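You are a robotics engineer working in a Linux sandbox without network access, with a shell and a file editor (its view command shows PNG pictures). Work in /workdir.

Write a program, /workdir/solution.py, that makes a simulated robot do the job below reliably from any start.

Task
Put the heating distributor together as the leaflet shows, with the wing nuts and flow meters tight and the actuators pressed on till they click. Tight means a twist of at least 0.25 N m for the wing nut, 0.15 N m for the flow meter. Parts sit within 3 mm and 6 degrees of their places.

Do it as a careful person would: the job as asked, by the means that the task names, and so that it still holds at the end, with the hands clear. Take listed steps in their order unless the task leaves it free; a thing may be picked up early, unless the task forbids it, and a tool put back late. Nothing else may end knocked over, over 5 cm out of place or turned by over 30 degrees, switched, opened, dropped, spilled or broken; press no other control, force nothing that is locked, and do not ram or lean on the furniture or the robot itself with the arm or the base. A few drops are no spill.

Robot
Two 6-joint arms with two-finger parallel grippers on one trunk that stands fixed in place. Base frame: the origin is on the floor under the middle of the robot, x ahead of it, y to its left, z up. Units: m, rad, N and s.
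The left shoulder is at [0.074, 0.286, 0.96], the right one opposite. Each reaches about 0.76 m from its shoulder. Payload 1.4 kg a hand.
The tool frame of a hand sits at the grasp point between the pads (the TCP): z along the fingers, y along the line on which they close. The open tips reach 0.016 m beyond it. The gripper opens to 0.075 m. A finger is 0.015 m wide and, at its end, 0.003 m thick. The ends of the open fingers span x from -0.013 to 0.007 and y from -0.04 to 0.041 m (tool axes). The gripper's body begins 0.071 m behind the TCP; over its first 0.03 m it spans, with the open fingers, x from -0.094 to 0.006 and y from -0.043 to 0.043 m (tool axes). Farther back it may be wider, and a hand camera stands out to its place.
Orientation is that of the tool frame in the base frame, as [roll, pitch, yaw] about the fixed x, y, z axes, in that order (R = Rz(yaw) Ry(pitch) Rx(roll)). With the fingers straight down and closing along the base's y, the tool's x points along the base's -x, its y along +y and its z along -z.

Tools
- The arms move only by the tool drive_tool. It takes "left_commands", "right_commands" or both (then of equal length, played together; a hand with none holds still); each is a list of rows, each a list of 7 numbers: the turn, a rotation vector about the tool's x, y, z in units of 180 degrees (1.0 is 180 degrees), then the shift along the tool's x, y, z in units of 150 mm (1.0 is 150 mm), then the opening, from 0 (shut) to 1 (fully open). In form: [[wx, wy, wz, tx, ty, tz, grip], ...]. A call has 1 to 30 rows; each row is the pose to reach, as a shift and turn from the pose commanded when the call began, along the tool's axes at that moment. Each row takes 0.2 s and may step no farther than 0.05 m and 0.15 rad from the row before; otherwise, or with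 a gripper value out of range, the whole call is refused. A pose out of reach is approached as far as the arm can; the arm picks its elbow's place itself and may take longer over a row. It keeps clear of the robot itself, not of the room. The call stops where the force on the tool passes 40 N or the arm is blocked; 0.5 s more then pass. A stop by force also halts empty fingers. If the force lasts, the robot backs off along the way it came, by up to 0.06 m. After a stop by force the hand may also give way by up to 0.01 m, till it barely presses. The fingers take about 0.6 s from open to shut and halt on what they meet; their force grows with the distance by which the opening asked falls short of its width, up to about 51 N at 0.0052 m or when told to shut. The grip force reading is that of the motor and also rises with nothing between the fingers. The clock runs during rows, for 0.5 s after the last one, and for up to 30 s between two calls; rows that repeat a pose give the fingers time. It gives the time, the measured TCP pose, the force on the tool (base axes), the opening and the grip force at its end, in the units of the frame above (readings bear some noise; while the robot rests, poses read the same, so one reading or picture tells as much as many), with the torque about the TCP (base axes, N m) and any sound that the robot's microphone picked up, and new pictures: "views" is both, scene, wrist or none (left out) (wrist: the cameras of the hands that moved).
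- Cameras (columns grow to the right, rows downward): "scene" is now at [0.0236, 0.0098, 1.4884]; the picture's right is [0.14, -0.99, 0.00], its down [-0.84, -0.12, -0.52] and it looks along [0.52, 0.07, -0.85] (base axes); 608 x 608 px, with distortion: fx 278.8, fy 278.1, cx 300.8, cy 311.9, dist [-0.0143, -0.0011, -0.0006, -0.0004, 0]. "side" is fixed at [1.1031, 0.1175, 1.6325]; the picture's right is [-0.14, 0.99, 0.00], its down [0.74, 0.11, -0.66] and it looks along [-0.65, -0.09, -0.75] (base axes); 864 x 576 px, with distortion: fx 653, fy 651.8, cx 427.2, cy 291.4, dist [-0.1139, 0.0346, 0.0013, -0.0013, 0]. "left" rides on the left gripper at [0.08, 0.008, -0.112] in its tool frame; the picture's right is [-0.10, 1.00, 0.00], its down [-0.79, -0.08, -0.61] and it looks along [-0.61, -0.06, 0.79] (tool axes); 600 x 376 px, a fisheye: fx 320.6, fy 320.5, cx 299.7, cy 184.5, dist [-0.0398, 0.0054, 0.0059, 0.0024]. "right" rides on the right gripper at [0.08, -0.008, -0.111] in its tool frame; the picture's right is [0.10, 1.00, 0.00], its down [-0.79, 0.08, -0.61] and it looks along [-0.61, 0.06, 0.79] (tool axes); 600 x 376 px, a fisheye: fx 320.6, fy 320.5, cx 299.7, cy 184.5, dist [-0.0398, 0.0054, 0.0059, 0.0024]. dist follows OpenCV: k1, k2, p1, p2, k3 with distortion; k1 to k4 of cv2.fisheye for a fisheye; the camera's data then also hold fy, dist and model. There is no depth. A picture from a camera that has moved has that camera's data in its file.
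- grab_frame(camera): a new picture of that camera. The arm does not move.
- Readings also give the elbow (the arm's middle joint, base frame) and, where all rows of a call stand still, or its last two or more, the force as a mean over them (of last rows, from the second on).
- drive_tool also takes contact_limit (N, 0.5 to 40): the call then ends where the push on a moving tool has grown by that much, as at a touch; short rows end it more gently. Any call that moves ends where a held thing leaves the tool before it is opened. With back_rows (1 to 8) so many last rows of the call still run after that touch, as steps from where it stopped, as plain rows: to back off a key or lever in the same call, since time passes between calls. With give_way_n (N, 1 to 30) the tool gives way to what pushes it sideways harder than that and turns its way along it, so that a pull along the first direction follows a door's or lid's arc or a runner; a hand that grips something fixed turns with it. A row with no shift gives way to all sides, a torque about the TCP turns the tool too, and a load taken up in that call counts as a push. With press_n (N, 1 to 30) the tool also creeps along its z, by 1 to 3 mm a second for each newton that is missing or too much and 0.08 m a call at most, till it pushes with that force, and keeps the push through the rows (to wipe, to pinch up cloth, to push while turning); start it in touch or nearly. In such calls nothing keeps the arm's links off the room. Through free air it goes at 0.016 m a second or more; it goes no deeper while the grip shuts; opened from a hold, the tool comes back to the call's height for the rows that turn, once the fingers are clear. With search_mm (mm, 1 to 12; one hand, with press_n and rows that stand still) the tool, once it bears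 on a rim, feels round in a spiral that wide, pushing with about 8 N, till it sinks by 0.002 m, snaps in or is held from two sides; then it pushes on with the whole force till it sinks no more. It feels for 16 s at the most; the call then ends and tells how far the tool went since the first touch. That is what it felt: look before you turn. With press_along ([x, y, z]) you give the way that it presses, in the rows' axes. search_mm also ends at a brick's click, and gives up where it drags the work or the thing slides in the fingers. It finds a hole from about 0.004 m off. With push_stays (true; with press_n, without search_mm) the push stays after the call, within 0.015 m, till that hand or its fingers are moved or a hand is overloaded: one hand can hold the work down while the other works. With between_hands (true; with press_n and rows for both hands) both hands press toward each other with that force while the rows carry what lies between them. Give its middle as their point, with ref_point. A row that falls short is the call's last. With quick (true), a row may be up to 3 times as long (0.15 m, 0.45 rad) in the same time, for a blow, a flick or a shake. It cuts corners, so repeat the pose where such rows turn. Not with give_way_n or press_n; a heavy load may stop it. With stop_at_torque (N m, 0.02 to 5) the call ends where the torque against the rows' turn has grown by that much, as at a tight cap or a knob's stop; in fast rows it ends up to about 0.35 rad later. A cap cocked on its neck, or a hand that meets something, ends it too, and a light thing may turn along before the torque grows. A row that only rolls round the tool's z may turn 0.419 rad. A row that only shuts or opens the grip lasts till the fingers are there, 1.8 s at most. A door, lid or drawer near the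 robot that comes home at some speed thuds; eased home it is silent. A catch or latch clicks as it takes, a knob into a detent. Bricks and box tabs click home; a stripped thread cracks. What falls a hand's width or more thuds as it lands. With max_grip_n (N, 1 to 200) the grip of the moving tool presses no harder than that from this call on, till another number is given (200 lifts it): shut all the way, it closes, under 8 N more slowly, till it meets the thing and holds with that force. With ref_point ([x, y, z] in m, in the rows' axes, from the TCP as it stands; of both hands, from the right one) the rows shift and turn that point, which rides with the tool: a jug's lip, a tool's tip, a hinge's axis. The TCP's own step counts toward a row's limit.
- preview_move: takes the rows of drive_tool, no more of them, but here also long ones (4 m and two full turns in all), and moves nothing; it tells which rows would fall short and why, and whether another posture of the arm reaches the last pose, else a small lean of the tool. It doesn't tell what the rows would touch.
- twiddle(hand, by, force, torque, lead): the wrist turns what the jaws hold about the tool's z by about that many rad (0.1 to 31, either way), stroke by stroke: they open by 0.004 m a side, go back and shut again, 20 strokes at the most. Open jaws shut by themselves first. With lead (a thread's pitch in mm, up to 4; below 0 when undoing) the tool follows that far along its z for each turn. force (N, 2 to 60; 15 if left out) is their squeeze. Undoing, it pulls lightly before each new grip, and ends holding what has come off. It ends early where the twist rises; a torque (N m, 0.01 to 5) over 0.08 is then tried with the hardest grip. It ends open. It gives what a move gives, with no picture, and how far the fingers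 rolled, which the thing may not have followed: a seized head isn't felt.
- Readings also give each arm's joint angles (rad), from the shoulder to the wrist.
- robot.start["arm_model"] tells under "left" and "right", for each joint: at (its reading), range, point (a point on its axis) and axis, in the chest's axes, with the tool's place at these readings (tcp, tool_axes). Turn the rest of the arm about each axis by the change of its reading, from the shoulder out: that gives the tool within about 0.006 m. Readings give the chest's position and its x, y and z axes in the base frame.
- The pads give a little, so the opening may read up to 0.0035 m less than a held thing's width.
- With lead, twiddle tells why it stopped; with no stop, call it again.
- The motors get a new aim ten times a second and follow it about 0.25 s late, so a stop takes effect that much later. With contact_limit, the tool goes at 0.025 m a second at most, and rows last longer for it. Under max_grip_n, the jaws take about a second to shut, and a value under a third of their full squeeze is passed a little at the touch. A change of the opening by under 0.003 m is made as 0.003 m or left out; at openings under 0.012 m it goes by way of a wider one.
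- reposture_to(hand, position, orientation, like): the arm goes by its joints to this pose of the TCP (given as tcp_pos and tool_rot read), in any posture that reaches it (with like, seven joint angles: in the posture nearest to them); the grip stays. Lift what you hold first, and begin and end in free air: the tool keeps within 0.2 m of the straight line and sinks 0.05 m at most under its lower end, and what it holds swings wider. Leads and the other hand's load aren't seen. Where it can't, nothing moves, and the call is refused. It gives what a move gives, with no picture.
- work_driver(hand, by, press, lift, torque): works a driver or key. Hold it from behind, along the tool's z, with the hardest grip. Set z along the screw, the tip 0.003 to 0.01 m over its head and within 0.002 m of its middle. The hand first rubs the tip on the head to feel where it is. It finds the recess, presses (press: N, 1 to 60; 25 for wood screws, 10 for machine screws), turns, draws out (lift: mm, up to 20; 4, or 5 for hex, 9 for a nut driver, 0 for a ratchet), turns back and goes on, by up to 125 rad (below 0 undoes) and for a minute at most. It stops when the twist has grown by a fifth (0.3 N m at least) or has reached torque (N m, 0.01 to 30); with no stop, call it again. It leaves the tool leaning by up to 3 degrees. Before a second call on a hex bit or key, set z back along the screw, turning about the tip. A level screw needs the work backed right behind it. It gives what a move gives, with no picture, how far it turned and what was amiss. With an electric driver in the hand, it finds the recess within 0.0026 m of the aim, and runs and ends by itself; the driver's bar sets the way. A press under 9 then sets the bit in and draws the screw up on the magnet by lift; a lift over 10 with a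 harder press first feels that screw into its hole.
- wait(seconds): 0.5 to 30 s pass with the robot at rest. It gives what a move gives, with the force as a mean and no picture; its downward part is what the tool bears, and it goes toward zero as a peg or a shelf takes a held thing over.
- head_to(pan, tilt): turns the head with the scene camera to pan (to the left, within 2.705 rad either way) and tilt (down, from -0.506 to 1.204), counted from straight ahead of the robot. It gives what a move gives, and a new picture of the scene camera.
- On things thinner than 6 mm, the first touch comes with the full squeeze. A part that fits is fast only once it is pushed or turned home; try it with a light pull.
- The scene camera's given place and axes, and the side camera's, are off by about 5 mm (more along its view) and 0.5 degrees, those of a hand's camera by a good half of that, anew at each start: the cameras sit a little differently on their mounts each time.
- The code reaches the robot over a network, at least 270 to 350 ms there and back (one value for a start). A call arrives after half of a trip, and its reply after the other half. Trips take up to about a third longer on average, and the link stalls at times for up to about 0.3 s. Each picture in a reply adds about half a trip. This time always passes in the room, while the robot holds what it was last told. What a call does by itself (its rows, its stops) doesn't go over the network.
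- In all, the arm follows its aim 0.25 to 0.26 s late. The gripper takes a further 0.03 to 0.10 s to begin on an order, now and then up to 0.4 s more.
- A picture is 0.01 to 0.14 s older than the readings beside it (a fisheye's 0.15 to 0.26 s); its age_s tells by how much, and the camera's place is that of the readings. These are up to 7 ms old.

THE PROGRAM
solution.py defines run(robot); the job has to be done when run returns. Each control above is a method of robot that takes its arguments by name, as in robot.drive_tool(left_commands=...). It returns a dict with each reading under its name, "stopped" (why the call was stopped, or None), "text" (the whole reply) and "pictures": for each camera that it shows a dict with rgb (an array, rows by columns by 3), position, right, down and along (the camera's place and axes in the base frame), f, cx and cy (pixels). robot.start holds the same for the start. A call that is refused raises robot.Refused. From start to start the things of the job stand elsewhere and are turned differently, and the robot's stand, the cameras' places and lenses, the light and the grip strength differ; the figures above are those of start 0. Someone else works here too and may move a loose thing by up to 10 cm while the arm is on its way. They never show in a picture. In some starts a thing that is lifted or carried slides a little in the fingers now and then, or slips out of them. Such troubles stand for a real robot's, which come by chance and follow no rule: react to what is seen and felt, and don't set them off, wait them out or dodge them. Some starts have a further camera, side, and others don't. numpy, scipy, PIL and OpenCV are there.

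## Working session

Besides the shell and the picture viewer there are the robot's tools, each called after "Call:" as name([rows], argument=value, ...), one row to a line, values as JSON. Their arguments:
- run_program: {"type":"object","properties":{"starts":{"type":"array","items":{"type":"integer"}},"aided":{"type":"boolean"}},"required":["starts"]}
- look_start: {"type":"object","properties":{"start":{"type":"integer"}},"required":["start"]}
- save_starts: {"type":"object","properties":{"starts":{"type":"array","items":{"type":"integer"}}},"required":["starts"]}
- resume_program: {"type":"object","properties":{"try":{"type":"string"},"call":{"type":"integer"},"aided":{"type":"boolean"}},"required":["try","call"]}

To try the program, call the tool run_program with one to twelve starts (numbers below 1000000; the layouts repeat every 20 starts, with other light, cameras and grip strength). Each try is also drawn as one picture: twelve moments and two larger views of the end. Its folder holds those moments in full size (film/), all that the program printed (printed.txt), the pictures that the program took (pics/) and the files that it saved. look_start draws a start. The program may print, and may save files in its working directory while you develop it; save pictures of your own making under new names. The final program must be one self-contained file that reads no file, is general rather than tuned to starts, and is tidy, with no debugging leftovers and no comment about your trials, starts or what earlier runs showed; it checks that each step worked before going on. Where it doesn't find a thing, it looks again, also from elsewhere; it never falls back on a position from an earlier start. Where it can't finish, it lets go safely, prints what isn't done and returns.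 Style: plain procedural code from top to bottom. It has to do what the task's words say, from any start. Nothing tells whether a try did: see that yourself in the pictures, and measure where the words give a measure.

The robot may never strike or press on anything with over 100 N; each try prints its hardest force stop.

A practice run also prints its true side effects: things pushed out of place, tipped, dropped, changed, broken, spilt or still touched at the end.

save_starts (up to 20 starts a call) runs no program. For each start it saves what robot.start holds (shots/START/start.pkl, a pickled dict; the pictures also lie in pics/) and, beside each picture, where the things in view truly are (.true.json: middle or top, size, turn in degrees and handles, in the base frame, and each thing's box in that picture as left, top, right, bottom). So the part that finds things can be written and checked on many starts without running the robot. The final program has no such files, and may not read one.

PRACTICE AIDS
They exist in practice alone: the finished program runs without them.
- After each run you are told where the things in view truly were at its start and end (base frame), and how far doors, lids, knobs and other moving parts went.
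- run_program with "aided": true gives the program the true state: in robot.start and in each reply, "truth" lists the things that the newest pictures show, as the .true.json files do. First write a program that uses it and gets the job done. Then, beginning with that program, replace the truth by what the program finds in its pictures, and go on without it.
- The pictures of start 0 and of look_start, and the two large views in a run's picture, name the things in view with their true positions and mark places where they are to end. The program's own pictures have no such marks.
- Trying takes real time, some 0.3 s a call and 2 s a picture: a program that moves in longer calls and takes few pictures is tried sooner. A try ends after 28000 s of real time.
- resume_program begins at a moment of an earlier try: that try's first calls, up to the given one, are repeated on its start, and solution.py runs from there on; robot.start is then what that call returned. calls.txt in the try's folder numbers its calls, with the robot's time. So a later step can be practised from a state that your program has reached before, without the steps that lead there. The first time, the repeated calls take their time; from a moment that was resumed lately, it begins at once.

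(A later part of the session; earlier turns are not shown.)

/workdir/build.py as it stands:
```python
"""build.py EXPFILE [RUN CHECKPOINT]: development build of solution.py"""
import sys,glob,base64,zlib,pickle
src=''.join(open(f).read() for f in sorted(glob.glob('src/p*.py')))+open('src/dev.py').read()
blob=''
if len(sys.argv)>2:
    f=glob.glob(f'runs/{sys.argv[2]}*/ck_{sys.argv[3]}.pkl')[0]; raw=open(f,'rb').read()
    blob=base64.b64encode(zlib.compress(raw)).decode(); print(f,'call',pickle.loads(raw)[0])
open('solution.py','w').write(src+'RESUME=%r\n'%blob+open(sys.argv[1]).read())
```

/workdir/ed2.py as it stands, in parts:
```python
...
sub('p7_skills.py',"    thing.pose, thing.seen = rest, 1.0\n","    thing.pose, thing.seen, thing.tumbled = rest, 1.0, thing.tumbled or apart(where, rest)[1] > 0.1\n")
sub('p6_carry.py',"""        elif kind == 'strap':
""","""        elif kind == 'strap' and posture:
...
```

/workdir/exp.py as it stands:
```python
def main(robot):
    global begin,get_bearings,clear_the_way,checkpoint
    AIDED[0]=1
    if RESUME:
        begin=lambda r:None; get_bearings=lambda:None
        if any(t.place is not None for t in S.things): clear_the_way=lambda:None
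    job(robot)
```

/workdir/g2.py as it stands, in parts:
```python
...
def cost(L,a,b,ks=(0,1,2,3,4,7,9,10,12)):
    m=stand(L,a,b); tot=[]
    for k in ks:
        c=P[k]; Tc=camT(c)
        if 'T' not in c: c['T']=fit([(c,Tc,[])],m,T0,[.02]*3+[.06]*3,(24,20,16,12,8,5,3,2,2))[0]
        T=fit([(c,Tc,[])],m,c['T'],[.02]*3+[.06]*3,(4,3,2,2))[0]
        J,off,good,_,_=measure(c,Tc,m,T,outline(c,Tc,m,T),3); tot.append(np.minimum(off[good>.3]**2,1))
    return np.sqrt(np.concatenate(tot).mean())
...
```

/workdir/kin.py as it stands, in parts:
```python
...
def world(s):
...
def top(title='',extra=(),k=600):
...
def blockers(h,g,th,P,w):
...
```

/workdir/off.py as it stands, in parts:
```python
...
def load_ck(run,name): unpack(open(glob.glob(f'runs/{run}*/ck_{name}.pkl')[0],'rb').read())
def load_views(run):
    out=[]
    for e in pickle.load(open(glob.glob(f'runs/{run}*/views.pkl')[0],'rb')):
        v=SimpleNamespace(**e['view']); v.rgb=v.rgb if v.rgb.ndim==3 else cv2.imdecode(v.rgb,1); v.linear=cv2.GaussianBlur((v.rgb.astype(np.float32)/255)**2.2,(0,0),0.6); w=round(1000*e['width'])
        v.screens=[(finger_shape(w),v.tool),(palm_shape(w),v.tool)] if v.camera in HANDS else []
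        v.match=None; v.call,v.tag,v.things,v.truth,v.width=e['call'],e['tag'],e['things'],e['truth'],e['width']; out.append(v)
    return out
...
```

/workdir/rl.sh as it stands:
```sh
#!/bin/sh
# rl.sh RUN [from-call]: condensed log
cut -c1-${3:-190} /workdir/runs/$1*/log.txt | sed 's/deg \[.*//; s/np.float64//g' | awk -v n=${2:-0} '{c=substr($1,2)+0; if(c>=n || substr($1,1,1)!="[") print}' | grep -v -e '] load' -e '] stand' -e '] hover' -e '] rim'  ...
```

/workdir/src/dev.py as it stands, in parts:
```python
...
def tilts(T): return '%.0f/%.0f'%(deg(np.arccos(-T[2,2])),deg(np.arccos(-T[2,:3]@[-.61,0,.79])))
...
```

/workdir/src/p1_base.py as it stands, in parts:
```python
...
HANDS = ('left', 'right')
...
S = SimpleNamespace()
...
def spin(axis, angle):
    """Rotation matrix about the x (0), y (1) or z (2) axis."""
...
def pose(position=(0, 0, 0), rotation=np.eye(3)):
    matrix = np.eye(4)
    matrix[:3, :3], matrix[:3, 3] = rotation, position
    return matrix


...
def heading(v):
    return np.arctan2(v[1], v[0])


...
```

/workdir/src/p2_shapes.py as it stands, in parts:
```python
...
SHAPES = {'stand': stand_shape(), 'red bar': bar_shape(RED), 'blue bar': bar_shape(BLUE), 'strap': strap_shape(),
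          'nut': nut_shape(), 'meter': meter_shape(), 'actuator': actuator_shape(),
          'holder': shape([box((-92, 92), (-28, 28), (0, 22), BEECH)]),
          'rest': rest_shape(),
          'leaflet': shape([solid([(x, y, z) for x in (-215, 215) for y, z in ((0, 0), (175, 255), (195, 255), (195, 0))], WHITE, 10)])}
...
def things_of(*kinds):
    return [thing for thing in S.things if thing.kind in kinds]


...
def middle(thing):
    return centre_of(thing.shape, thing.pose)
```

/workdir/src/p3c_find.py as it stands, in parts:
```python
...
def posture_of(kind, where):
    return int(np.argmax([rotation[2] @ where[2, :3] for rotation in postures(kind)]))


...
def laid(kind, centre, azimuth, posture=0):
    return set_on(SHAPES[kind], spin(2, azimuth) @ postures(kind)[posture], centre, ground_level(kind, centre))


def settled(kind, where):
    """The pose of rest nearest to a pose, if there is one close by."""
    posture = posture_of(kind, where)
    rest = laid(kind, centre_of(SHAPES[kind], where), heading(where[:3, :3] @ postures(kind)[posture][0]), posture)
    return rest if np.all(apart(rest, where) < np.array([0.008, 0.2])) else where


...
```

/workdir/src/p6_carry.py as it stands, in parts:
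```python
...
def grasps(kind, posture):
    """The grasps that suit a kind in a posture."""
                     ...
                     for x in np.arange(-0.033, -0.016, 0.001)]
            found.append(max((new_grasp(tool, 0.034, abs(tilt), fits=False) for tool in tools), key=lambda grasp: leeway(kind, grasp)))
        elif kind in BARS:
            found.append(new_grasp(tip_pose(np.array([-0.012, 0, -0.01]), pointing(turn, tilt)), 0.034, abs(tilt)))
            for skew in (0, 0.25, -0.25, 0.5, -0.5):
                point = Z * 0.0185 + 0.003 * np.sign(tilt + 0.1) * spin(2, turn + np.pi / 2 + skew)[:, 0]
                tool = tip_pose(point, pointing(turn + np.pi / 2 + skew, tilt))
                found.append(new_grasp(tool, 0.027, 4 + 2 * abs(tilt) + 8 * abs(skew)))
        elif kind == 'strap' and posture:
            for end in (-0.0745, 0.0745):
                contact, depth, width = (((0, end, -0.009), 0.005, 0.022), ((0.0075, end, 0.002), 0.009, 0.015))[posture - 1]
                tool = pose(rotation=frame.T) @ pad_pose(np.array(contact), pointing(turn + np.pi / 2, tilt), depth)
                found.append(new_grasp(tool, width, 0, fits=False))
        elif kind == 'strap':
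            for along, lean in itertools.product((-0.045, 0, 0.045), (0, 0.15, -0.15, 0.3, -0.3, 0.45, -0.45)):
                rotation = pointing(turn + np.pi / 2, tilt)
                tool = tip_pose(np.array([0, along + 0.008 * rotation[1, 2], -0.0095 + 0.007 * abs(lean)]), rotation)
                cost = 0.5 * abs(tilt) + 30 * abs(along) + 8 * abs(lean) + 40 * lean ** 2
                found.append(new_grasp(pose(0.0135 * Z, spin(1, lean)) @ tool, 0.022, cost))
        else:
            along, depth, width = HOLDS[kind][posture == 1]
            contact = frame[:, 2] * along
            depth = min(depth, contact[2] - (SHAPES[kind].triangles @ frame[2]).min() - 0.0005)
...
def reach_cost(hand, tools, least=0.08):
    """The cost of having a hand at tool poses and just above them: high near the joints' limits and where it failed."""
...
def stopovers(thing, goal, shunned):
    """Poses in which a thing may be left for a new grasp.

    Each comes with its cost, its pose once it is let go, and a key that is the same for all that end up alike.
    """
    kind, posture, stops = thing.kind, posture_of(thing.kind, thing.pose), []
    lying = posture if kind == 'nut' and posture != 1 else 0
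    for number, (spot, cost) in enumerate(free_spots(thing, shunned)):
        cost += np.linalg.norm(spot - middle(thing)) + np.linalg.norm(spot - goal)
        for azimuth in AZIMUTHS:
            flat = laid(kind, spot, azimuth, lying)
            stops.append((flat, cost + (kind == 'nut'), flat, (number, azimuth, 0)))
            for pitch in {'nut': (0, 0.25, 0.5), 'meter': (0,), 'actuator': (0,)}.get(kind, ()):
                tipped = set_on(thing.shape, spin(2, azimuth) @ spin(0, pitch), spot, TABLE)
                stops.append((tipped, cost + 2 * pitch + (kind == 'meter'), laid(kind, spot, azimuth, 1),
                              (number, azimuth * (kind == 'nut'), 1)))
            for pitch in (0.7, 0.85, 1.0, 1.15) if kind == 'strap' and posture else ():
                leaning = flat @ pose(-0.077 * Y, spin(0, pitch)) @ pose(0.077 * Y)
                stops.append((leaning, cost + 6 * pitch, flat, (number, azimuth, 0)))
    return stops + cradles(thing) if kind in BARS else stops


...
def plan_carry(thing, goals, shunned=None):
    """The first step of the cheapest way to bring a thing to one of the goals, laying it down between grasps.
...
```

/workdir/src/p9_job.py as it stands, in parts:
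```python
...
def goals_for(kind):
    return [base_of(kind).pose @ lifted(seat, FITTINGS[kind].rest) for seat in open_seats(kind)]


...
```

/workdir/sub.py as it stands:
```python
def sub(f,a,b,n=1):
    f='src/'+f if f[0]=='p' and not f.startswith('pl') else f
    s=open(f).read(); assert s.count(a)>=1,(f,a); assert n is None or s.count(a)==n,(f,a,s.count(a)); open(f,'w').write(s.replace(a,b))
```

```bash
cd /workdir && cat > t_flip.py <<'E'
import sys; RUN=sys.argv[1]; sys.argv=sys.argv[:1]+sys.argv[2:]
exec(open('kin.py').read().split("if __name__=='__main__'")[0])
world(int(RUN.split('start')[1])); rob=S.robot; rep=S.reply
load_ck(RUN,'cal'); S.robot=rob; S.reply=rep
vs=load_views(RUN); last=vs[-1]
mine=[t for t in S.things if t.kind in SHAPES]
for t,(k,P) in zip(mine,last.things): t.pose=P; t.seen=.2
for h in HANDS: S.arm[h].base=np.eye(4) if 0 else S.arm[h].base
for t in things_of('strap'):
    print(middle(t),posture_of('strap',t.pose),t.pose[:3,:3].round(2).tolist())
cv2.imwrite('v/a.png',top())
for t in things_of('strap'):
    po=posture_of('strap',t.pose)
    if po:
        where=settled('strap',t.pose)
        R=sorted([(*blockers(h,g,t,where,g.width+.011),h,tilts(where@g.tool),round(g.tool[1,3],2)) for h in HANDS for g in grasps('strap',po) if np.isfinite(reach_cost(h,where@g.tool))],reverse=True)
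        print(len(R),[('%.1f'%(1000*r[0]),*r[1:]) for r in R[:6]])
        t0=time.process_time(); p=plan_carry(t,goals_for('strap')); print('plan',p and (p.hand,p.steps,p.cost,p.grasp.rough),time.process_time()-t0)
        t0=time.process_time(); p=plan_carry(t,[],np.array([[2.,2,2]])); print('plan',p and (p.hand,p.steps,p.cost,p.grasp.rough),time.process_time()-t0)
E
OMP_NUM_THREADS=1 python3 t_flip.py 044_start1 2>&1 | cut -c1-400 | tail; OMP_NUM_THREADS=1 python3 t_flip.py 044_start3 2>&1 | cut -c1-400| tail; sed -n 75,160p src/p4_plan.py
```

```text
[0.3398 0.109  0.7471] 0 [[0.99, -0.15, 0.0], [0.15, 0.99, -0.0], [-0.0, 0.0, 1.0]]
[ 0.3316 -0.1821  0.7469] 0 [[-1.0, -0.01, 0.0], [0.01, -1.0, -0.0], [0.0, -0.0, 1.0]]
[0.3574 0.1552 0.751 ] 2 [[0.0, 0.39, 0.92], [-0.01, 0.92, -0.39], [-1.0, -0.0, 0.0]]
[0.3118 0.3283 0.7474] 0 [[-1.0, -0.01, 0.0], [0.01, -1.0, -0.0], [0.0, -0.0, 1.0]]
81 [('5.0', 'table', 'left', '5/33', np.float64(-0.07)), ('5.0', 'table', 'left', '5/33', np.float64(-0.08)), ('5.0', 'table', 'right', '0/38', np.float64(-0.07)), ('5.0', 'table', 'left', '0/38', np.float64(-0.07)), ('5.0', 'table', 'left', '0/38', np.float64(-0.07)), ('5.0', 'table', 'right', '5/43', np.float64(-0.08))]
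plan None 10.186873446
plan None 8.709690799
    spots = np.array(list(itertools.product(np.arange(0.22, 0.66, 0.03), np.arange(-0.5, 0.7, 0.04), [TABLE])))
    spots = spots[(on_map(S.table, spots) > 0.025) & (spots[:, 1] > things_of('stand')[0].pose[1, 3] - 0.48)]
    found = []
    for spot in spots:
        if min(radius(hand, spot) for hand in HANDS) < 0.58 and (shunned is None or np.linalg.norm((shunned - spot)[:, :2], axis=1).min() > 0.08):
            room = min(gap(spot + np.outer([0.01, 0.03], Z), 0, [thing], 0.06, 0), on_map(S.bare, spot) + 0.02)
            if room > 0.028:
                found.append((spot, 3 * max(0, 1 - on_map(S.table, spot) / 0.07) + 3 * (1 - room / 0.06)))
    return found


def arm_gap(hand, q, width, left_out=()):
    return gap(*arm_points(hand, q, width), left_out)


def travel_gap(hand, q):
    """Spare room round the arm and its load."""
    arm = S.arm[hand]
    if arm.load is None:
        return arm_gap(hand, q, max(arm.width, opening(hand)))
    points, room = arm_points(hand, q, opening(hand))
    carried = apply(forward(hand, q) @ arm.hold, load_points(arm.load.kind))
    return gap(np.vstack([points, carried]), np.r_[room, np.full(len(carried), 0.002)], [arm.load])


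def sweep(hand, start, goal, stride):
    """Evenly spaced joint positions after `start` up to `goal`, with the tool about `stride` apart."""
    count = int(max(np.abs(goal - start) * [0.5, 0.4, 0.35, 0.3, 0.25, 0.25]) / stride) + 1
    return list(np.linspace(start, goal, count + 1)[1:])


def route(hand, goal, margin=0.02):
    """Corners of a way to a joint position that keeps `margin` clear, or as clear as its ends are."""
    start = joints(hand)
    ends = [(forward(hand, q)[:3, 3], travel_gap(hand, q) - 0.002) for q in (start, goal)]

    def passable(a, b):
        for q in sweep(hand, a, b, 0.015):
            point = forward(hand, q)[:3, 3]
            if travel_gap(hand, q) < min([margin] + [spare + 8 * margin * np.linalg.norm(point - end) for end, spare in ends]):
                return False
        return True

    def ways_out(q):
        tool = forward(hand, q)
        outs = [solve_joints(hand, lifted(backed(tool, back), up), 0.05)
                for back, up in ((0, 0.04), (0.05, 0), (0, 0.09), (0.06, 0.06), (0, 0.15), (0.1, 0.1))]
        outs += [q + [0, -0.4, 0.3, 0, 0, 0], q + [0, -0.7, 0.5, 0, 0, 0]]
        return [q] + [out for out in outs if out is not None and slack(hand, out) > 0.05 and passable(q, out)]

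    if passable(start, goal):
        return [start, goal]
    pairs = sorted(itertools.product(ways_out(start), ways_out(goal)),
                   key=lambda pair: np.abs(np.diff([start, *pair, goal], axis=0)).max(1).sum())
    for a, b in pairs:
        if passable(a, b):
            return [start, a, b, goal]
    for a, b in pairs[::-1] * 3:
        between = (a + b) / 2 + S.random.normal(0, 0.3, 6) + [0, -0.3, 0, 0, 0, 0]
        if slack(hand, between) > 0.05 and passable(a, between) and passable(between, b):
            return [start, a, between, b, goal]
    if margin > 0.005:
        return route(hand, goal, margin / 2)
    raise failure(hand, 'no clear way for the %s arm' % hand)


def travel(hand, goal, margin=0.02, width=None):
    """Go to a joint position, round whatever is in the way."""
    arm = S.arm[hand]
    if goal is not PARKED[hand]:
        park(HANDS[hand == 'left'])
    arm.target = forward(hand, goal)
    corners = route(hand, goal, margin)
    stride = 0.035 if arm.load is None else 0.022
    path = [q for a, b in zip(corners, corners[1:]) if b is not a for q in sweep(hand, a, b, stride)]
    if not follow(hand, path[:-1] + sweep(hand, ([corners[0]] + path)[-2], goal, stride / 2.5), width):
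        raise failure(hand, 'the %s arm was stopped on its way' % hand)


def park(hand):
    if np.abs(joints(hand) - PARKED[hand]).max() > 0.2:
        travel(hand, PARKED[hand], 0.028)
```

```bash
cd /workdir && python3 - <<'E'
s=open('t_flip.py').read()
s=s.replace("cv2.imwrite('v/a.png',top())","""if 'start1' in RUN:
    t=things_of('strap')[1]; t.pose=laid('strap',middle(t),heading(t.pose[:3,1])-np.pi/2,1)
cv2.imwrite('v/a.png',top())
rs=cheapest_steps; N=[]
def cheapest_steps(cost,*a):
    r=rs(cost,*a); N.append((r[1],cost.shape,int(np.isfinite(cost).sum()))); return r
rl=lies_free; LF=[]
def lies_free(*a): LF.append(rl(*a)); return LF[-1]""")
s=s.replace("time.process_time()-t0)\n","time.process_time()-t0,len(N),N[:1],N[-1:],len(LF),sum(LF)); N.clear(); LF.clear()\n")
open('t_flip.py','w').write(s)
E
OMP_NUM_THREADS=1 python3 t_flip.py 044_start1 2>&1 | cut -c1-400 | tail -3; OMP_NUM_THREADS=1 python3 t_flip.py 044_start3 2>&1 | cut -c1-400| tail -3
```

```text
72 [('2.0', 'table', 'right', '5/33', np.float64(-0.08)), ('2.0', 'table', 'right', '0/38', np.float64(-0.08)), ('2.0', 'table', 'left', '0/38', np.float64(-0.07)), ('2.0', 'table', 'left', '5/43', np.float64(-0.07)), ('2.0', 'table', 'right', '5/43', np.float64(-0.08)), ('2.0', 'table', 'left', '10/48', np.float64(-0.07))]
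plan None 10.542702224 15 [(np.float64(inf), (1944, 5), 1397)] [(np.float64(inf), (1968, 4205), 1259021)] 22 12
plan None 8.981669313000001 12 [(np.float64(10.594902312865718), (1944, 4201), 1259768)] [(np.float64(inf), (1968, 4201), 1259548)] 10 6
81 [('5.0', 'table', 'left', '5/33', np.float64(-0.07)), ('5.0', 'table', 'left', '5/33', np.float64(-0.08)), ('5.0', 'table', 'right', '0/38', np.float64(-0.07)), ('5.0', 'table', 'left', '0/38', np.float64(-0.07)), ('5.0', 'table', 'left', '0/38', np.float64(-0.07)), ('5.0', 'table', 'right', '5/43', np.float64(-0.08))]
plan None 10.288546956000001 17 [(np.float64(inf), (1940, 5), 1329)] [(np.float64(inf), (1964, 3845), 1225484)] 28 6
plan None 8.630997178 16 [(np.float64(8.29382534999175), (1940, 3841), 1229900)] [(np.float64(inf), (1964, 3841), 1227178)] 14 4
```

View /workdir/v/a.png

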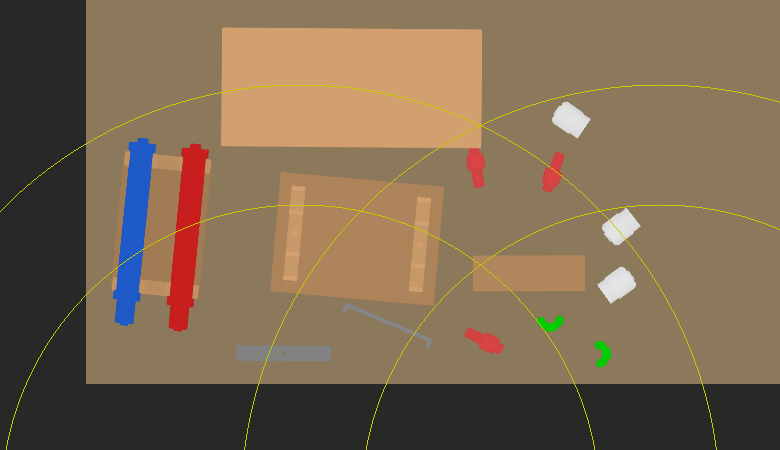

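```bash
cd /workdir && cat > /tmp/e.py <<'E'
exec(open('sub.py').read())
sub('p6_carry.py',"""            for pitch in (0.7, 0.85, 1.0, 1.15) if kind == 'strap' and posture else ():
                leaning = flat @ pose(-0.077 * Y, spin(0, pitch)) @ pose(0.077 * Y)
                stops.append((leaning, cost + 6 * pitch, flat, (number, azimuth, 0)))
""","""            if kind == 'strap' and posture:
                unchanged = laid(kind, spot, azimuth, posture)
                stops.append((unchanged, cost, unchanged, (number, azimuth, 1)))
                for pitch in (0.7, 0.85, 1.0, 1.15):
                    leaning = flat @ pose(-0.077 * Y, spin(0, pitch)) @ pose(0.077 * Y)
                    stops.append((leaning, cost + 6 * pitch, flat, (number, azimuth, 0)))
""")
E
python3 /tmp/e.py; (OMP_NUM_THREADS=1 python3 t_flip.py 044_start1 2>&1 | cut -c1-400 | tail -2)& OMP_NUM_THREADS=1 python3 t_flip.py 044_start3 2>&1 | cut -c1-400| tail -2; wait; cat src/p3c_find.py | sed -n 1,80p
```

```text
plan ('left', 3, np.float64(16.8824520111084), False) 7.23559511 22 [(np.float64(inf), (1940, 5), 1329)] [(np.float64(16.8824520111084), (1940, 4613), 1255976)] 21 7
plan ('right', 1, np.float64(4.058802137558889), False) 5.084426341 18 [(np.float64(4.058802137558889), (1940, 4609), 1260602)] [(np.float64(4.058802137558889), (1940, 4609), 1260207)] 9 2
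plan ('left', 3, np.float64(20.43120574951172), False) 10.634176746000001 54 [(np.float64(inf), (1944, 5), 1397)] [(np.float64(20.43120574951172), (1944, 5045), 1269343)] 109 31
plan ('left', 1, np.float64(4.02877702469762), False) 5.243290752000002 15 [(np.float64(4.02877702469762), (1944, 5041), 1292880)] [(np.float64(4.02877702469762), (1944, 5041), 1292655)] 5 2
# ---------------------------------------------------------------- finding things

ON_SIDE = np.array([[0, 0, 1], [1, 0, 0], [0, 1, 0.0]])
BARS, SMALL, FIXTURES = ('red bar', 'blue bar'), ('nut', 'meter', 'actuator'), ('stand', 'leaflet', 'rest', 'holder')
# For each kind: how many there are, the stuff and size of the patch that marks one, and how far off its middle may be.
KINDS = {'stand': (1, BLUE, 0.03, 0.07), 'leaflet': (1, WHITE, 0.09, 0.12), 'red bar': (1, BRASS, 0.05, 0.12),
         'blue bar': (1, BRASS, 0.05, 0.12), 'rest': (1, BEECH, 0.05, 0.06), 'holder': (1, BEECH, 0.03, 0.035),
         'strap': (2, STEEL, 0.015, 0.05), 'actuator': (3, WHITE, 0.013, 0.015), 'meter': (3, RED, 0.008, 0.014),
         'nut': (2, STEEL, 0.008, 0.012)}
CELL = 0.003
GROUND = np.stack(np.meshgrid(np.arange(0.1, 0.95, CELL), np.arange(-0.7, 1.0, CELL), [TABLE], indexing='ij'), -1)[:, :, 0]


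@functools.lru_cache(None)
def postures(kind):
    """The rotations in which a thing comes to rest, the usual one first."""
    if kind in BARS:
        return [np.eye(3), spin(0, np.pi / 2), spin(0, -np.pi / 2)]
    if kind == 'nut':
        return [ON_SIDE, np.eye(3), spin(1, 0.48) @ ON_SIDE, ON_SIDE @ spin(2, 0.3), ON_SIDE @ spin(2, -0.3)]
    if kind in SMALL:
        return [ON_SIDE, np.eye(3)] + [spin(0, np.pi)] * (kind == 'actuator')
    return [np.eye(3)] + [spin(1, np.pi), spin(1, np.pi / 2)] * (kind == 'strap')


def posture_of(kind, where):
    return int(np.argmax([rotation[2] @ where[2, :3] for rotation in postures(kind)]))


def ground_level(kind, point):
    """Height of what carries a thing at a point."""
    for base, height in [('rest', 0.01)] if kind in BARS else [('stand', 0.018), ('rest', 0.004), ('holder', 0.022)]:
        for thing in things_of(base) if kind not in FIXTURES else []:
            if (np.abs(apply(inverse(thing.pose), point)) < thing.shape.high)[:2].all():
                return TABLE + height
    return TABLE


def set_on(form, rotation, centre, level):
    """Pose of a turned shape that stands on a level with its middle over a point."""
    return pose(np.r_[(centre - rotation @ (form.low + form.high) / 2)[:2], level - (form.triangles @ rotation[2]).min()], rotation)


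def laid(kind, centre, azimuth, posture=0):
    return set_on(SHAPES[kind], spin(2, azimuth) @ postures(kind)[posture], centre, ground_level(kind, centre))


def settled(kind, where):
    """The pose of rest nearest to a pose, if there is one close by."""
    posture = posture_of(kind, where)
    rest = laid(kind, centre_of(SHAPES[kind], where), heading(where[:3, :3] @ postures(kind)[posture][0]), posture)
    return rest if np.all(apart(rest, where) < np.array([0.008, 0.2])) else where


def lose(thing, where):
    """Note that a thing fell from a pose, and guess where it lies."""
    thing.pose = laid(thing.kind, centre_of(thing.shape, where), heading(where[:3, 2 if thing.kind in SMALL else 0]))
    thing.place, thing.seen, thing.tumbled, thing.turned = None, 1.0, True, 0.0


def from_above(view, picture, height=0.0):
    """A picture laid out over the cells of the ground."""
    points = GROUND + Z * height
    return cv2.remap(picture, pixels(view, points).astype(np.float32), None, cv2.INTER_LINEAR) * in_frame(view, points, 1)


def on_map(cells, points):
    index = np.rint((points[..., :2] - GROUND[0, 0, :2]) / CELL).astype(int).clip(0, np.array(cells.shape) - 1)
    return cells[index[..., 0], index[..., 1]]


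def opened(cells, size):
    return ndimage.maximum_filter(ndimage.minimum_filter(cells, round(size / CELL)), round(size / CELL))


def map_table(view):
    """Note for each cell of the ground how far inside the table's front and left edges it lies."""
    wood = from_above(view, matches(view)[WOOD])

    def profile(direction, cells):
```

```bash
cd /workdir && cp -r src src_c11a && python3 build.py exp.py
```

```text
(no output)
```

Call:
run_program(starts=[24,35], aided=true)

```text
start 24: the program ran to its end; ended at 2042 s after 802 calls; force stops 0; side effects: none; picture: runs/045_start24/film.png
truly, at the start (base frame, m): distributor stand middle [0.562, 0.156, 0.793], turned 180.0 degrees; red flow bar middle [0.469, 0.441, 0.788], turned 11.0 degrees; blue return bar middle [0.453, 0.528, 0.788], turned 11.0 degrees; clamp strap middle [0.367, 0.215, 0.747], turned -174.0 degrees; clamp strap middle [0.419, -0.094, 0.747], turned 170.0 degrees; wing nut middle [0.42, -0.227, 0.748], turned -80.0 degrees; wing nut middle [0.363, -0.238, 0.748], turned 113.0 degrees; flow meter middle [0.349, 0.096, 0.753], turned 5.0 degrees; valve actuator middle [0.477, -0.306, 0.76], turned -104.0 degrees; flow meter middle [0.676, 0.017, 0.753], turned 114.0 degrees; valve actuator middle [0.634, -0.177, 0.76], turned -22.0 degrees; flow meter middle [0.662, -0.031, 0.753], turned 9.0 degrees; valve actuator middle [0.575, -0.022, 0.76], turned 178.0 degrees; meter holder middle [0.495, -0.13, 0.751], turned -90.0 degrees; thumb screw middle [0.4, -0.395, 0.762], turned -90.0 degrees; thumb screw middle [0.4, -0.437, 0.762], turned -90.0 degrees
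truly, at the end (base frame, m): distributor stand middle [0.562, 0.156, 0.793], turned 180.0 degrees; red flow bar middle [0.579, 0.101, 0.804], turned 179.0 degrees; blue return bar middle [0.58, 0.211, 0.804], turned 179.0 degrees; clamp strap middle [0.458, 0.158, 0.822], turned 179.0 degrees; clamp strap middle [0.568, 0.315, 0.751], turned 49.0 degrees; wing nut middle [0.42, -0.227, 0.748], turned -80.0 degrees; wing nut middle [0.363, -0.238, 0.748], turned 113.0 degrees; flow meter middle [0.349, 0.096, 0.753], turned 5.0 degrees; valve actuator middle [0.477, -0.306, 0.76], turned -104.0 degrees; flow meter middle [0.585, -0.251, 0.753], turned 179.0 degrees; valve actuator middle [0.634, -0.177, 0.76], turned -22.0 degrees; flow meter middle [0.58, -0.101, 0.753], turned -90.0 degrees; valve actuator middle [0.575, -0.022, 0.76], turned 178.0 degrees; thumb screw middle [0.4, -0.521, 0.762], turned -90.0 degrees; thumb screw middle [0.4, -0.479, 0.762], turned -90.0 degrees; thumb screw middle [0.4, -0.437, 0.762], turned -90.0 degrees
Stopped: the strap does not lie as expected
Not done: 1 of 2 strap parts
Not done: 2 of 2 nut parts
Not done: 3 of 3 meter parts
Not done: 3 of 3 actuator parts

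start 35: the program ran to its end; ended at 3244 s after 1281 calls; force stops 0; side effects: none; picture: runs/045_start35/film.png
truly, at the start (base frame, m): distributor stand middle [0.594, 0.155, 0.793], turned -107.0 degrees; red flow bar middle [0.508, 0.393, 0.788], turned -13.0 degrees; blue return bar middle [0.609, 0.513, 0.765], turned 16.0 degrees; clamp strap middle [0.397, 0.23, 0.747], turned 6.0 degrees; clamp strap middle [0.43, 0.015, 0.747], turned 0.0 degrees; wing nut middle [0.378, 0.047, 0.748], turned 76.0 degrees; wing nut middle [0.38, -0.202, 0.748], turned 153.0 degrees; flow meter middle [0.536, -0.059, 0.753], turned 58.0 degrees; valve actuator middle [0.443, -0.179, 0.76], turned 80.0 degrees; flow meter middle [0.493, -0.307, 0.753], turned 30.0 degrees; valve actuator middle [0.403, -0.303, 0.76], turned 18.0 degrees; flow meter middle [0.383, -0.061, 0.753], turned 62.0 degrees; valve actuator middle [0.691, -0.183, 0.76], turned 130.0 degrees; meter holder middle [0.524, -0.175, 0.751], turned -97.0 degrees; thumb screw middle [0.45, -0.445, 0.762], turned -90.0 degrees; thumb screw middle [0.45, -0.487, 0.762], turned -90.0 degrees
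truly, at the end (base frame, m): distributor stand middle [0.594, 0.155, 0.793], turned -107.0 degrees; red flow bar middle [0.652, 0.155, 0.804], turned -107.0 degrees; blue return bar middle [0.547, 0.188, 0.804], turned -107.0 degrees; clamp strap middle [0.562, 0.056, 0.822], turned 73.0 degrees; clamp strap middle [0.625, 0.256, 0.822], turned 72.0 degrees; wing nut middle [0.563, 0.054, 0.841], turned -96.0 degrees; wing nut middle [0.625, 0.255, 0.841], turned -134.0 degrees; flow meter middle [0.662, 0.187, 0.857], turned 143.0 degrees; valve actuator middle [0.542, 0.172, 0.851], turned -108.0 degrees; flow meter middle [0.632, 0.091, 0.857], turned -120.0 degrees; valve actuator middle [0.556, 0.22, 0.85], turned 37.0 degrees; flow meter middle [0.647, 0.139, 0.857], turned 136.0 degrees; valve actuator middle [0.527, 0.124, 0.851], turned -148.0 degrees; thumb screw middle [0.45, -0.529, 0.762], turned -90.0 degrees; thumb screw middle [0.45, -0.571, 0.762], turned -90.0 degrees; thumb screw middle [0.45, -0.487, 0.762], turned -90.0 degrees
```

```bash
cd /workdir && ./rl.sh 045_start24 0 170 | grep -E 'plan|SETBACK|DONE|drag|aside|>>|laid|PLACED|posture' | cut -c1-190 | head -90
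```

```text
[61 t182] aside meter right False [ 0.548  -0.1     0.7531]
[80 t227] laid ([0.58, -0.101, 0.753], -90.0, 90)
[82 t231] aside meter right True [ 0.58   -0.292   0.7531]
[95 t266] laid ([0.585, -0.251, 0.753], 179.0, 90)
[97 t270] plan red bar left 1  0.027 [ 0.  4. 35.] 0.0 24/14 -> 25/13 [0.5639 0.1005 0.807 ] 9.9
[125 t334] PLACED red bar 0.78 0.42 225 [-0.4  0.4  0.2] [-0.   0.2 -0.1] ([0.579, 0.101, 0.804], 179.0, 0)
[125 t334] DONE red bar ([0.579, 0.101, 0.804], 179.0, 0)
[125 t334] plan blue bar left 1  0.027 [  2. -10.  34.] 0.0 4/34 -> 5/32 [0.5659 0.2127 0.8051] 11.4
[140 t364] SETBACK the fingers missed the blue bar
[143 t372] plan blue bar left 1  0.027 [-1.  5. 35.] 0.0 19/19 -> 20/18 [0.5659 0.2127 0.8051] 11.7
[176 t436] PLACED blue bar 0.79 0.49 254 [-1.3  0.4  0.3] [ 0.4 -0.3 -0.1] ([0.58, 0.211, 0.804], 179.0, 0)
[176 t436] DONE blue bar ([0.58, 0.211, 0.804], 179.0, 0)
[176 t436] plan strap left 1  0.022 [ 0. -2. 20.] 0.0 35/4 -> 35/4 [0.4571 0.16   0.8106] 4.6
[201 t483] PLACED strap 0.93 0.03 63 [ 0.8 -0.8 -0.3] [-0.  -0.   0.1] ([0.458, 0.158, 0.822], 179.0, 0)
[201 t483] DONE strap ([0.458, 0.158, 0.822], 179.0, 0)
[201 t483] plan strap left 1  0.022 [ 5.  2. 23.] 25.8 35/66 -> 36/66 [0.669  0.1555 0.8131] 22.4
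[631 t1137] SETBACK the strap does not go into its seat
[637 t1152] laid ([0.604, 0.341, 0.751], 29.0, 90)
[651 t1202] posture 0 7.9 [((0.44), 0.45), ((0.09), 0.14), ((0.07), 0.1)] 0.12 ([0.604, 0.341, 0.751], 29.0, 90)
[651 t1202] posture 1 18.6 [((0.4), 0.49), ((0.41), 0.26), ((0.35), 0.09)] 0.07 ([0.604, 0.341, 0.751], 29.0, 90)
[651 t1202] posture 2 8.3 [((0.45), 0.48), ((0.21), 0.48), ((0.38), 0.59)] 0.53 ([0.604, 0.341, 0.751], 29.0, 90)
[651 t1202] drag strap left 18/41 3 [-52. -30.   0.]
[660 t1258] dragged ([0.568, 0.315, 0.751], 49.0, 90)
[674 t1310] posture 0 11.1 [((0.4), 0.24), ((0.06), 0.23), ((0.39), 0.12)] 0.04 ([0.568, 0.315, 0.751], 49.0, 90)
[674 t1310] posture 1 0.2 [((0.39), 0.23), ((0.31), 0.21), ((0.4), 0.12)] 0.54 ([0.568, 0.315, 0.751], 49.0, 90)
[674 t1310] posture 2 24.8 [((0.44), 0.46), ((0.41), 0.31), ((0.68), 0.64)] 0.38 ([0.568, 0.315, 0.751], 49.0, 90)
[674 t1310] plan strap left 3  0.022 [ -0. -76.  -3.] -0.0 15/53 -> 15/53 [ 0.4   -0.06   0.755] 40.9
[676 t1344] SETBACK the strap is not where it was
[701 t1443] posture 0 10.7 [((0.35), 0.32), ((0.3), 0.34), ((0.33), 0.32)] 0.22 ([0.458, 0.158, 0.822], 179.0, 0)
[701 t1443] posture 1 10.7 [((0.36), 0.41), ((0.32), 0.32), ((0.64), 0.35)] 0.37 ([0.458, 0.158, 0.822], 179.0, 0)
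[701 t1443] posture 2 22.2 [((0.46), 0.39), ((0.27), 0.3), ((0.4), 0.33)] 0.12 ([0.458, 0.158, 0.822], 179.0, 0)
[701 t1443] SETBACK there is no way to take the strap
[708 t1491] posture 0 12.3 [((0.37), 0.4), ((0.33), 0.35), ((0.41), 0.36)] 0.25 ([0.458, 0.158, 0.822], 179.0, 0)
[708 t1491] posture 1 21.0 [((0.48), 0.41), ((0.38), 0.31), ((0.68), 0.37)] 0.28 ([0.458, 0.158, 0.822], 179.0, 0)
[708 t1491] posture 2 41.1 [((0.34), 0.38), ((0.38), 0.35), ((0.42), 0.35)] 0.14 ([0.458, 0.158, 0.822], 179.0, 0)
[708 t1491] SETBACK there is no way to take the strap
[715 t1540] posture 0 12.4 [((0.36), 0.43), ((0.31), 0.36), ((0.34), 0.37)] 0.23 ([0.458, 0.158, 0.822], 179.0, 0)
[715 t1540] posture 1 20.4 [((0.46), 0.42), ((0.36), 0.32), ((0.76), 0.37)] 0.3 ([0.458, 0.158, 0.822], 179.0, 0)
[715 t1540] posture 2 41.2 [((0.36), 0.39), ((0.38), 0.34), ((0.48), 0.34)] 0.17 ([0.458, 0.158, 0.822], 179.0, 0)
[715 t1540] SETBACK there is no way to take the strap
[722 t1587] posture 0 12.9 [((0.4), 0.37), ((0.36), 0.4), ((0.54), 0.36)] 0.29 ([0.458, 0.158, 0.822], 179.0, 0)
[722 t1587] posture 1 20.3 [((0.47), 0.29), ((0.36), 0.3), ((0.7), 0.38)] 0.23 ([0.458, 0.158, 0.822], 179.0, 0)
[722 t1587] posture 2 53.0 [((0.37), 0.35), ((0.37), 0.34), ((0.41), 0.3)] 0.11 ([0.458, 0.158, 0.822], 179.0, 0)
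[722 t1587] plan strap right 2 rough 0.023 [-3.  3. 24.] -14.0 15/35 -> 15/34 [ 0.4  -0.06  0.74] 42.8
[725 t1624] SETBACK the strap does not lie as expected
[741 t1684] posture 0 15.9 [((0.38), 0.37), ((0.35), 0.39), ((0.43), 0.37)] 0.16 ([0.458, 0.158, 0.822], 179.0, 0)
[741 t1684] posture 1 20.2 [((0.49), 0.37), ((0.39), 0.31), ((0.8), 0.36)] 0.31 ([0.458, 0.158, 0.822], 179.0, 0)
[741 t1684] posture 2 25.2 [((0.33), 0.37), ((0.44), 0.24), ((0.45), 0.34)] 0.12 ([0.458, 0.158, 0.822], 179.0, 0)
[741 t1684] SETBACK there is no way to take the strap
[748 t1733] posture 0 12.9 [((0.33), 0.37), ((0.37), 0.32), ((0.44), 0.37)] 0.22 ([0.458, 0.158, 0.822], 179.0, 0)
[748 t1733] posture 1 20.7 [((0.51), 0.33), ((0.33), 0.28), ((0.72), 0.38)] 0.25 ([0.458, 0.158, 0.822], 179.0, 0)
[748 t1733] posture 2 23.7 [((0.32), 0.35), ((0.45), 0.21), ((0.48), 0.36)] 0.12 ([0.458, 0.158, 0.822], 179.0, 0)
[748 t1733] SETBACK there is no way to take the strap
[755 t1782] posture 0 15.4 [((0.38), 0.39), ((0.34), 0.37), ((0.5), 0.36)] 0.18 ([0.458, 0.158, 0.822], 179.0, 0)
[755 t1782] posture 1 20.5 [((0.45), 0.39), ((0.37), 0.29), ((0.71), 0.39)] 0.26 ([0.458, 0.158, 0.822], 179.0, 0)
[755 t1782] posture 2 24.1 [((0.34), 0.34), ((0.41), 0.21), ((0.46), 0.35)] 0.11 ([0.458, 0.158, 0.822], 179.0, 0)
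[755 t1782] SETBACK there is no way to take the strap
[762 t1830] posture 0 12.8 [((0.4), 0.4), ((0.37), 0.38), ((0.49), 0.36)] 0.29 ([0.458, 0.158, 0.822], 179.0, 0)
[762 t1830] posture 1 19.3 [((0.5), 0.38), ((0.36), 0.28), ((0.72), 0.37)] 0.27 ([0.458, 0.158, 0.822], 179.0, 0)
[762 t1830] posture 2 40.8 [((0.33), 0.35), ((0.39), 0.32), ((0.44), 0.35)] 0.13 ([0.458, 0.158, 0.822], 179.0, 0)
[762 t1830] plan strap right 2 rough 0.024 [-3.  3. 24.] -14.0 15/35 -> 15/34 [ 0.4  -0.06  0.74] 43.8
[773 t1880] SETBACK the strap does not lie as expected
[789 t1940] posture 0 12.7 [((0.34), 0.41), ((0.34), 0.37), ((0.5), 0.36)] 0.27 ([0.458, 0.158, 0.822], 179.0, 0)
[789 t1940] posture 1 20.7 [((0.47), 0.39), ((0.37), 0.32), ((0.76), 0.35)] 0.29 ([0.458, 0.158, 0.822], 179.0, 0)
[789 t1940] posture 2 11.0 [((0.36), 0.38), ((0.42), 0.26), ((0.44), 0.35)] 0.3 ([0.458, 0.158, 0.822], 179.0, 0)
[789 t1940] SETBACK there is no way to take the strap
[796 t1994] posture 0 11.3 [((0.41), 0.39), ((0.31), 0.34), ((0.53), 0.34)] 0.32 ([0.458, 0.158, 0.822], 179.0, 0)
[796 t1994] posture 1 21.3 [((0.49), 0.39), ((0.32), 0.3), ((0.73), 0.39)] 0.27 ([0.458, 0.158, 0.822], 179.0, 0)
[796 t1994] posture 2 11.1 [((0.33), 0.35), ((0.35), 0.26), ((0.46), 0.35)] 0.26 ([0.458, 0.158, 0.822], 179.0, 0)
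[796 t1994] plan strap right 2 rough 0.022 [ 3. -4. 24.] -14.0 15/34 -> 15/34 [ 0.4  -0.06  0.74] 43.0
[799 t2030] SETBACK the strap does not lie as expected
```

```bash
cd /workdir && ./rl.sh 045_start35 0 170 | grep -E 'plan|SETBACK|DONE|drag|aside|>>|side play|likeness [0-9]\.|PECK nut' | cut -c1-190 | head -90
```

```text
[58 t173] aside meter left False [0.428  0.3    0.7531]
[76 t217] aside actuator right True [ 0.6231 -0.1573  0.7601]
[99 t271] plan red bar left 1  0.027 [-0. -3. 34.] 0.0 41/78 -> 40/78 [0.6466 0.1383 0.807 ] 12.1
[129 t332] DONE red bar ([0.652, 0.155, 0.804], -107.0, 0)
[131 t338] plan blue bar left 2  0.034 [-30. -12.   0.] 0.0 37/72 -> 69/83 [0.5259 0.3979 0.7956] 12.6
[149 t381] plan blue bar left 1  0.034 [-9.  0.  7.] 0.0 10/48 -> 10/48 [0.541  0.1716 0.8059] 5.1
[174 t424] DONE blue bar ([0.547, 0.188, 0.804], -107.0, 0)
[174 t424] plan strap left 1  0.022 [-0.  1. 21.] 0.0 30/68 -> 30/68 [0.5623 0.0561 0.814 ] 5.8
[205 t481] likeness 0.99
[213 t493] DONE strap ([0.564, 0.055, 0.822], 73.0, 0)
[213 t493] plan strap left 1  0.022 [ 1.  0. 22.] 8.6 36/73 -> 36/73 [0.6254 0.2546 0.8137] 9.9
[248 t557] DONE strap ([0.626, 0.255, 0.822], 72.0, 0)
[248 t557] plan nut right 3  0.041 [0. 8. 8.] 0.0 45/83 -> 45/83 [0.4247 0.2108 0.7483] 17.0
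[281 t642] plan nut left 2  0.041 [ 2.  8. 17.] 0.0 15/23 -> 48/85 [0.4256 0.2225 0.744 ] 10.4
[301 t688] plan nut left 1  0.016 [ 0.  0. 18.] 0.0 30/8 -> 30/8 [0.6246 0.2555 0.8369] 5.1
[318 t728] PECK nut 0 [-0. -0.] [0.5 0.1] True -6.0 ('true', array([ 0.3,  0.4, 18.5]), (-62.0, 0))
[321 t734] side play 1.5 [-0.4  0.   0.6]
[326 t744] stroke plan nut left 125.0 ['40', '40', '40', '40', '40', '40', '41'] -6.6
[463 t1166] DONE nut ([0.625, 0.255, 0.841], -135.0, 0)
[463 t1166] plan nut left 3  0.041 [ 0. 10. 12.] 0.0 15/53 -> 15/53 [0.4353 0.1892 0.7483] 17.5
[487 t1220] plan nut left 2  0.041 [-3.  8. 17.] 0.0 36/4 -> 42/79 [0.43   0.1826 0.742 ] 10.3
[498 t1244] SETBACK the fingers missed the nut
[501 t1252] plan nut left 3  0.041 [ 0. 10.  7.] 0.0 20/58 -> 20/58 [0.4347 0.1881 0.7517] 17.5
[524 t1302] plan nut left 2  0.041 [-0. 13. 16.] -0.0 50/88 -> 39/4 [0.43   0.1451 0.744 ] 11.4
[544 t1351] plan nut left 1  0.016 [-4.  0. 18.] 0.0 30/68 -> 30/68 [0.5605 0.0556 0.8371] 5.6
[560 t1383] PECK nut 0 [-0. -0.] [-0.5  0.1] True -9.1 ('true', array([ 0.7, -0.1, 18.5]), (-32.0, 0))
[563 t1388] side play 1.0 [ 0.2 -1.2  0.6]
[566 t1393] stroke plan nut left 125.0 ['54', '44', '44', '44', '44', '44', '44'] 0.0
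[702 t1809] DONE nut ([0.563, 0.054, 0.841], -97.0, 0)
[702 t1809] plan meter left 2  0.026 [ 0.  8. 24.] 0.0 15/53 -> 15/53 [0.43   0.332  0.7531] 13.4
[721 t1855] plan meter left 1  0.026 [ 0.  7. 31.] 0.0 35/4 -> 55/93 [0.6616 0.1852 0.8295] 8.9
[764 t1932] stroke plan meter left 90.0 ['51', '51', '51', '51', '51'] 0.0
[828 t2130] DONE meter ([0.662, 0.186, 0.857], 143.0, 0)
[828 t2130] plan meter left 2  0.026 [-0.  8. 29.] -0.0 20/58 -> 20/58 [ 0.4577 -0.004   0.7531] 13.3
[851 t2189] plan meter left 1  0.026 [ 0.  7. 31.] 0.0 35/4 -> 55/92 [0.6475 0.1387 0.8287] 8.9
[887 t2263] stroke plan meter left 75.0 ['54', '54', '54', '54'] 0.0
[963 t2470] DONE meter ([0.647, 0.139, 0.857], 136.0, 0)
[963 t2470] plan meter right 2  0.026 [ 0.  8. 24.] 0.0 15/53 -> 15/53 [ 0.446  -0.0877  0.7531] 14.4
[981 t2517] plan meter right 1  0.026 [ 0.  7. 31.] 0.0 35/4 -> 55/93 [0.6318 0.0907 0.8294] 9.9
[1016 t2581] stroke plan meter left 70.0 ['58', '58', '58', '58'] 0.0
[1098 t2809] DONE meter ([0.632, 0.091, 0.857], -120.0, 0)
[1098 t2809] plan actuator right 2  0.04 [-0.  6. 38.] -0.0 45/82 -> 45/8 [ 0.43 -0.02  0.74] 9.1
[1117 t2868] plan actuator left 1  0.04 [-0.  3. 38.] -0.0 30/8 -> 30/9 [0.557  0.2203 0.8243] 4.3
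[1153 t2950]    >> drive_tool {} None | heard: snap
[1155 t2955] DONE actuator ([0.556, 0.22, 0.85], 37.0, 0)
[1155 t2955] plan actuator right 2  0.04 [ 0.  6. 31.] -0.0 20/18 -> 20/18 [ 0.4431 -0.1627  0.7601] 8.9
[1178 t3010] plan actuator left 1  0.04 [-0.  4. 39.] -0.0 55/93 -> 35/4 [0.5407 0.1726 0.825 ] 4.3
[1220 t3098]    >> drive_tool {} None | heard: snap
[1222 t3104] DONE actuator ([0.542, 0.172, 0.851], -108.0, 0)
[1222 t3104] plan actuator right 2  0.04 [-0.  6. 38.] -0.0 40/77 -> 40/78 [ 0.5162 -0.02    0.7601] 9.1
[1241 t3151] plan actuator left 1  0.04 [-0.  6. 38.] -0.0 40/78 -> 50/13 [0.5258 0.1248 0.8249] 4.6
[1277 t3229]    >> drive_tool {} None | heard: snap
[1279 t3236] DONE actuator ([0.527, 0.124, 0.851], -148.0, 0)
```

```bash
cd /workdir && ls -la --time-style=full-iso runs/045_start24 runs/045_start35 | grep -E 'ck_|log|views|film.png' | awk '{print $7,$9}' | sort | cut -c1-8,19- | head -40; ls runs/045_start24/pics | wc -l;  ls runs/045_start35/pics | wc -l; ./rl.sh 045_start24 201 200 | awk -F'[[ ]' '$2<640' | grep -E 'PECK|load|at grasp|closed' | cut -c1-200 | head -50
```

```text
00:00:00 film.png
00:00:00 film.png
13:11:46 ck_cal.pkl
13:11:53 ck_cal.pkl
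13:14:30 ck_red1.pkl
13:14:34 ck_red1.pkl
13:16:20 ck_blue1.pkl
13:16:29 ck_blue1.pkl
13:17:31 ck_strap1.pkl
13:17:47 ck_strap1.pkl
13:19:08 ck_strap2.pkl
13:32:47 ck_nut1.pkl
13:46:36 ck_nut2.pkl
13:53:21 ck_meter1.pkl
13:54:21 log.txt
13:54:29 views.pkl
14:00:28 ck_meter2.pkl
14:08:00 ck_meter3.pkl
14:10:22 ck_actuator1.pkl
14:12:30 ck_actuator2.pkl
14:14:06 ck_actuator3.pkl
14:14:06 log.txt
14:14:11 views.pkl
390
474
[214 t514] at grasp [-0.7  1.1 -2. ] mm [ 0.   0.1 -0. ] deg
[215 t516] closed 0.0213 56.7 ([-2.4, 1.2, 0.0], [-0.01, -0.06, -0.01])
[232 t545] PECK strap 0 [-0. -0.] [0.2 0. ] False -5.4 ('true', array([ 0. ,  2. , 28.5]), (178.0, 63))
[252 t575] PECK strap 1 [-0.  -1.5] [-1.4 -2. ] False -5.7 ('true', array([ 0. ,  2. , 28.5]), (175.0, 64))
[266 t596] PECK strap 2 [-0.   1.5] [0.1 0.9] False -4.7 ('true', array([ 0. ,  2. , 28.5]), (177.0, 64))
[277 t612] PECK strap 3 [ 0.3 -1.5] [ 0. -2.] False 4.5 ('true', array([ 1. , -4. , 37.5]), (-180.0, 63))
[296 t640] PECK strap 4 [-0.   2.4] [-1.4  1.8] False -4.4 ('true', array([ 0. ,  2. , 28.5]), (175.0, 64))
[316 t670] PECK strap 5 [0.6 2.4] [-0.8  2.8] False -5.0 ('true', array([ 0. ,  2. , 28.5]), (180.0, 64))
[336 t699] PECK strap 6 [ 1.2 -0.9] [ 0.6 -0.9] False 3.3 ('true', array([ 1. , -3. , 37.5]), (-180.0, 63))
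[354 t725] PECK strap 7 [1.2 1.8] [-0.8  2.1] False -5.5 ('true', array([ 0. ,  2. , 28.5]), (179.0, 63))
[374 t755] PECK strap 8 [-1.5 -0.3] [-2.4  0. ] False -5.6 ('true', array([ 0. ,  2. , 28.5]), (178.0, 64))
[394 t785] PECK strap 9 [1.2 1.8] [-1.6  1.1] False 3.3 ('true', array([ 0. , -7. , 37.5]), (180.0, 63))
[414 t814] PECK strap 10 [1.2 1.8] [0.2 3.3] False 6.8 ('true', array([ 4. , -2. , 41.5]), (-179.0, 63))
[434 t843] PECK strap 11 [1.5 1.2] [-1.9  1.4] False 3.2 ('true', array([ 1. , -5. , 37.5]), (180.0, 62))
[446 t861] PECK strap 12 [1.5 1.2] [-1.7  1.6] False 3.4 ('true', array([ 1. , -4. , 37.5]), (179.0, 63))
[462 t885] PECK strap 13 [1.5 1.2] [1.9 1.6] False 3.3 ('true', array([ 1. , -4. , 37.5]), (179.0, 63))
[482 t914] PECK strap 14 [ 0.6 -3. ] [-3.6 -2.3] False 3.2 ('true', array([ 0. , -8. , 37.5]), (-180.0, 63))
[502 t943] PECK strap 15 [ 0.6 -3. ] [-3.5 -2.8] False 4.1 ('true', array([ 0. , -9. , 37.5]), (180.0, 63))
[522 t973] PECK strap 16 [ 0.6 -3. ] [-2.7 -3. ] False 4.4 ('true', array([-1. , -8. , 37.5]), (179.0, 62))
[534 t991] PECK strap 17 [ 0.6 -3. ] [-3.5 -2.5] False -4.9 ('true', array([-9. , -6. , 27.5]), (178.0, 61))
[554 t1021] PECK strap 18 [ 0.6 -3. ] [-3.1 -3.9] False 3.9 ('true', array([ 0. , -8. , 37.5]), (179.0, 63))
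[566 t1040] PECK strap 19 [ 0.6 -3. ] [-4.  -2.2] False 3.7 ('true', array([-1. , -8. , 37.5]), (179.0, 63))
[586 t1069] PECK strap 20 [ 0.6 -3. ] [-3.7 -2.3] False 3.9 ('true', array([ 1. , -8. , 37.5]), (179.0, 63))
[598 t1087] PECK strap 21 [ 0.6 -3. ] [-2.8 -2.7] False 3.3 ('true', array([ 1. , -7. , 37.5]), (178.0, 63))
[610 t1105] PECK strap 22 [ 0.6 -3. ] [-4.7 -2.4] False 2.8 ('true', array([  0. , -10. ,  36.5]), (180.0, 63))
[630 t1134] PECK strap 23 [ 0.6 -3. ] [-2.2 -3. ] False 3.2 ('true', array([-1. , -6. , 37.5]), (178.0, 63))
```

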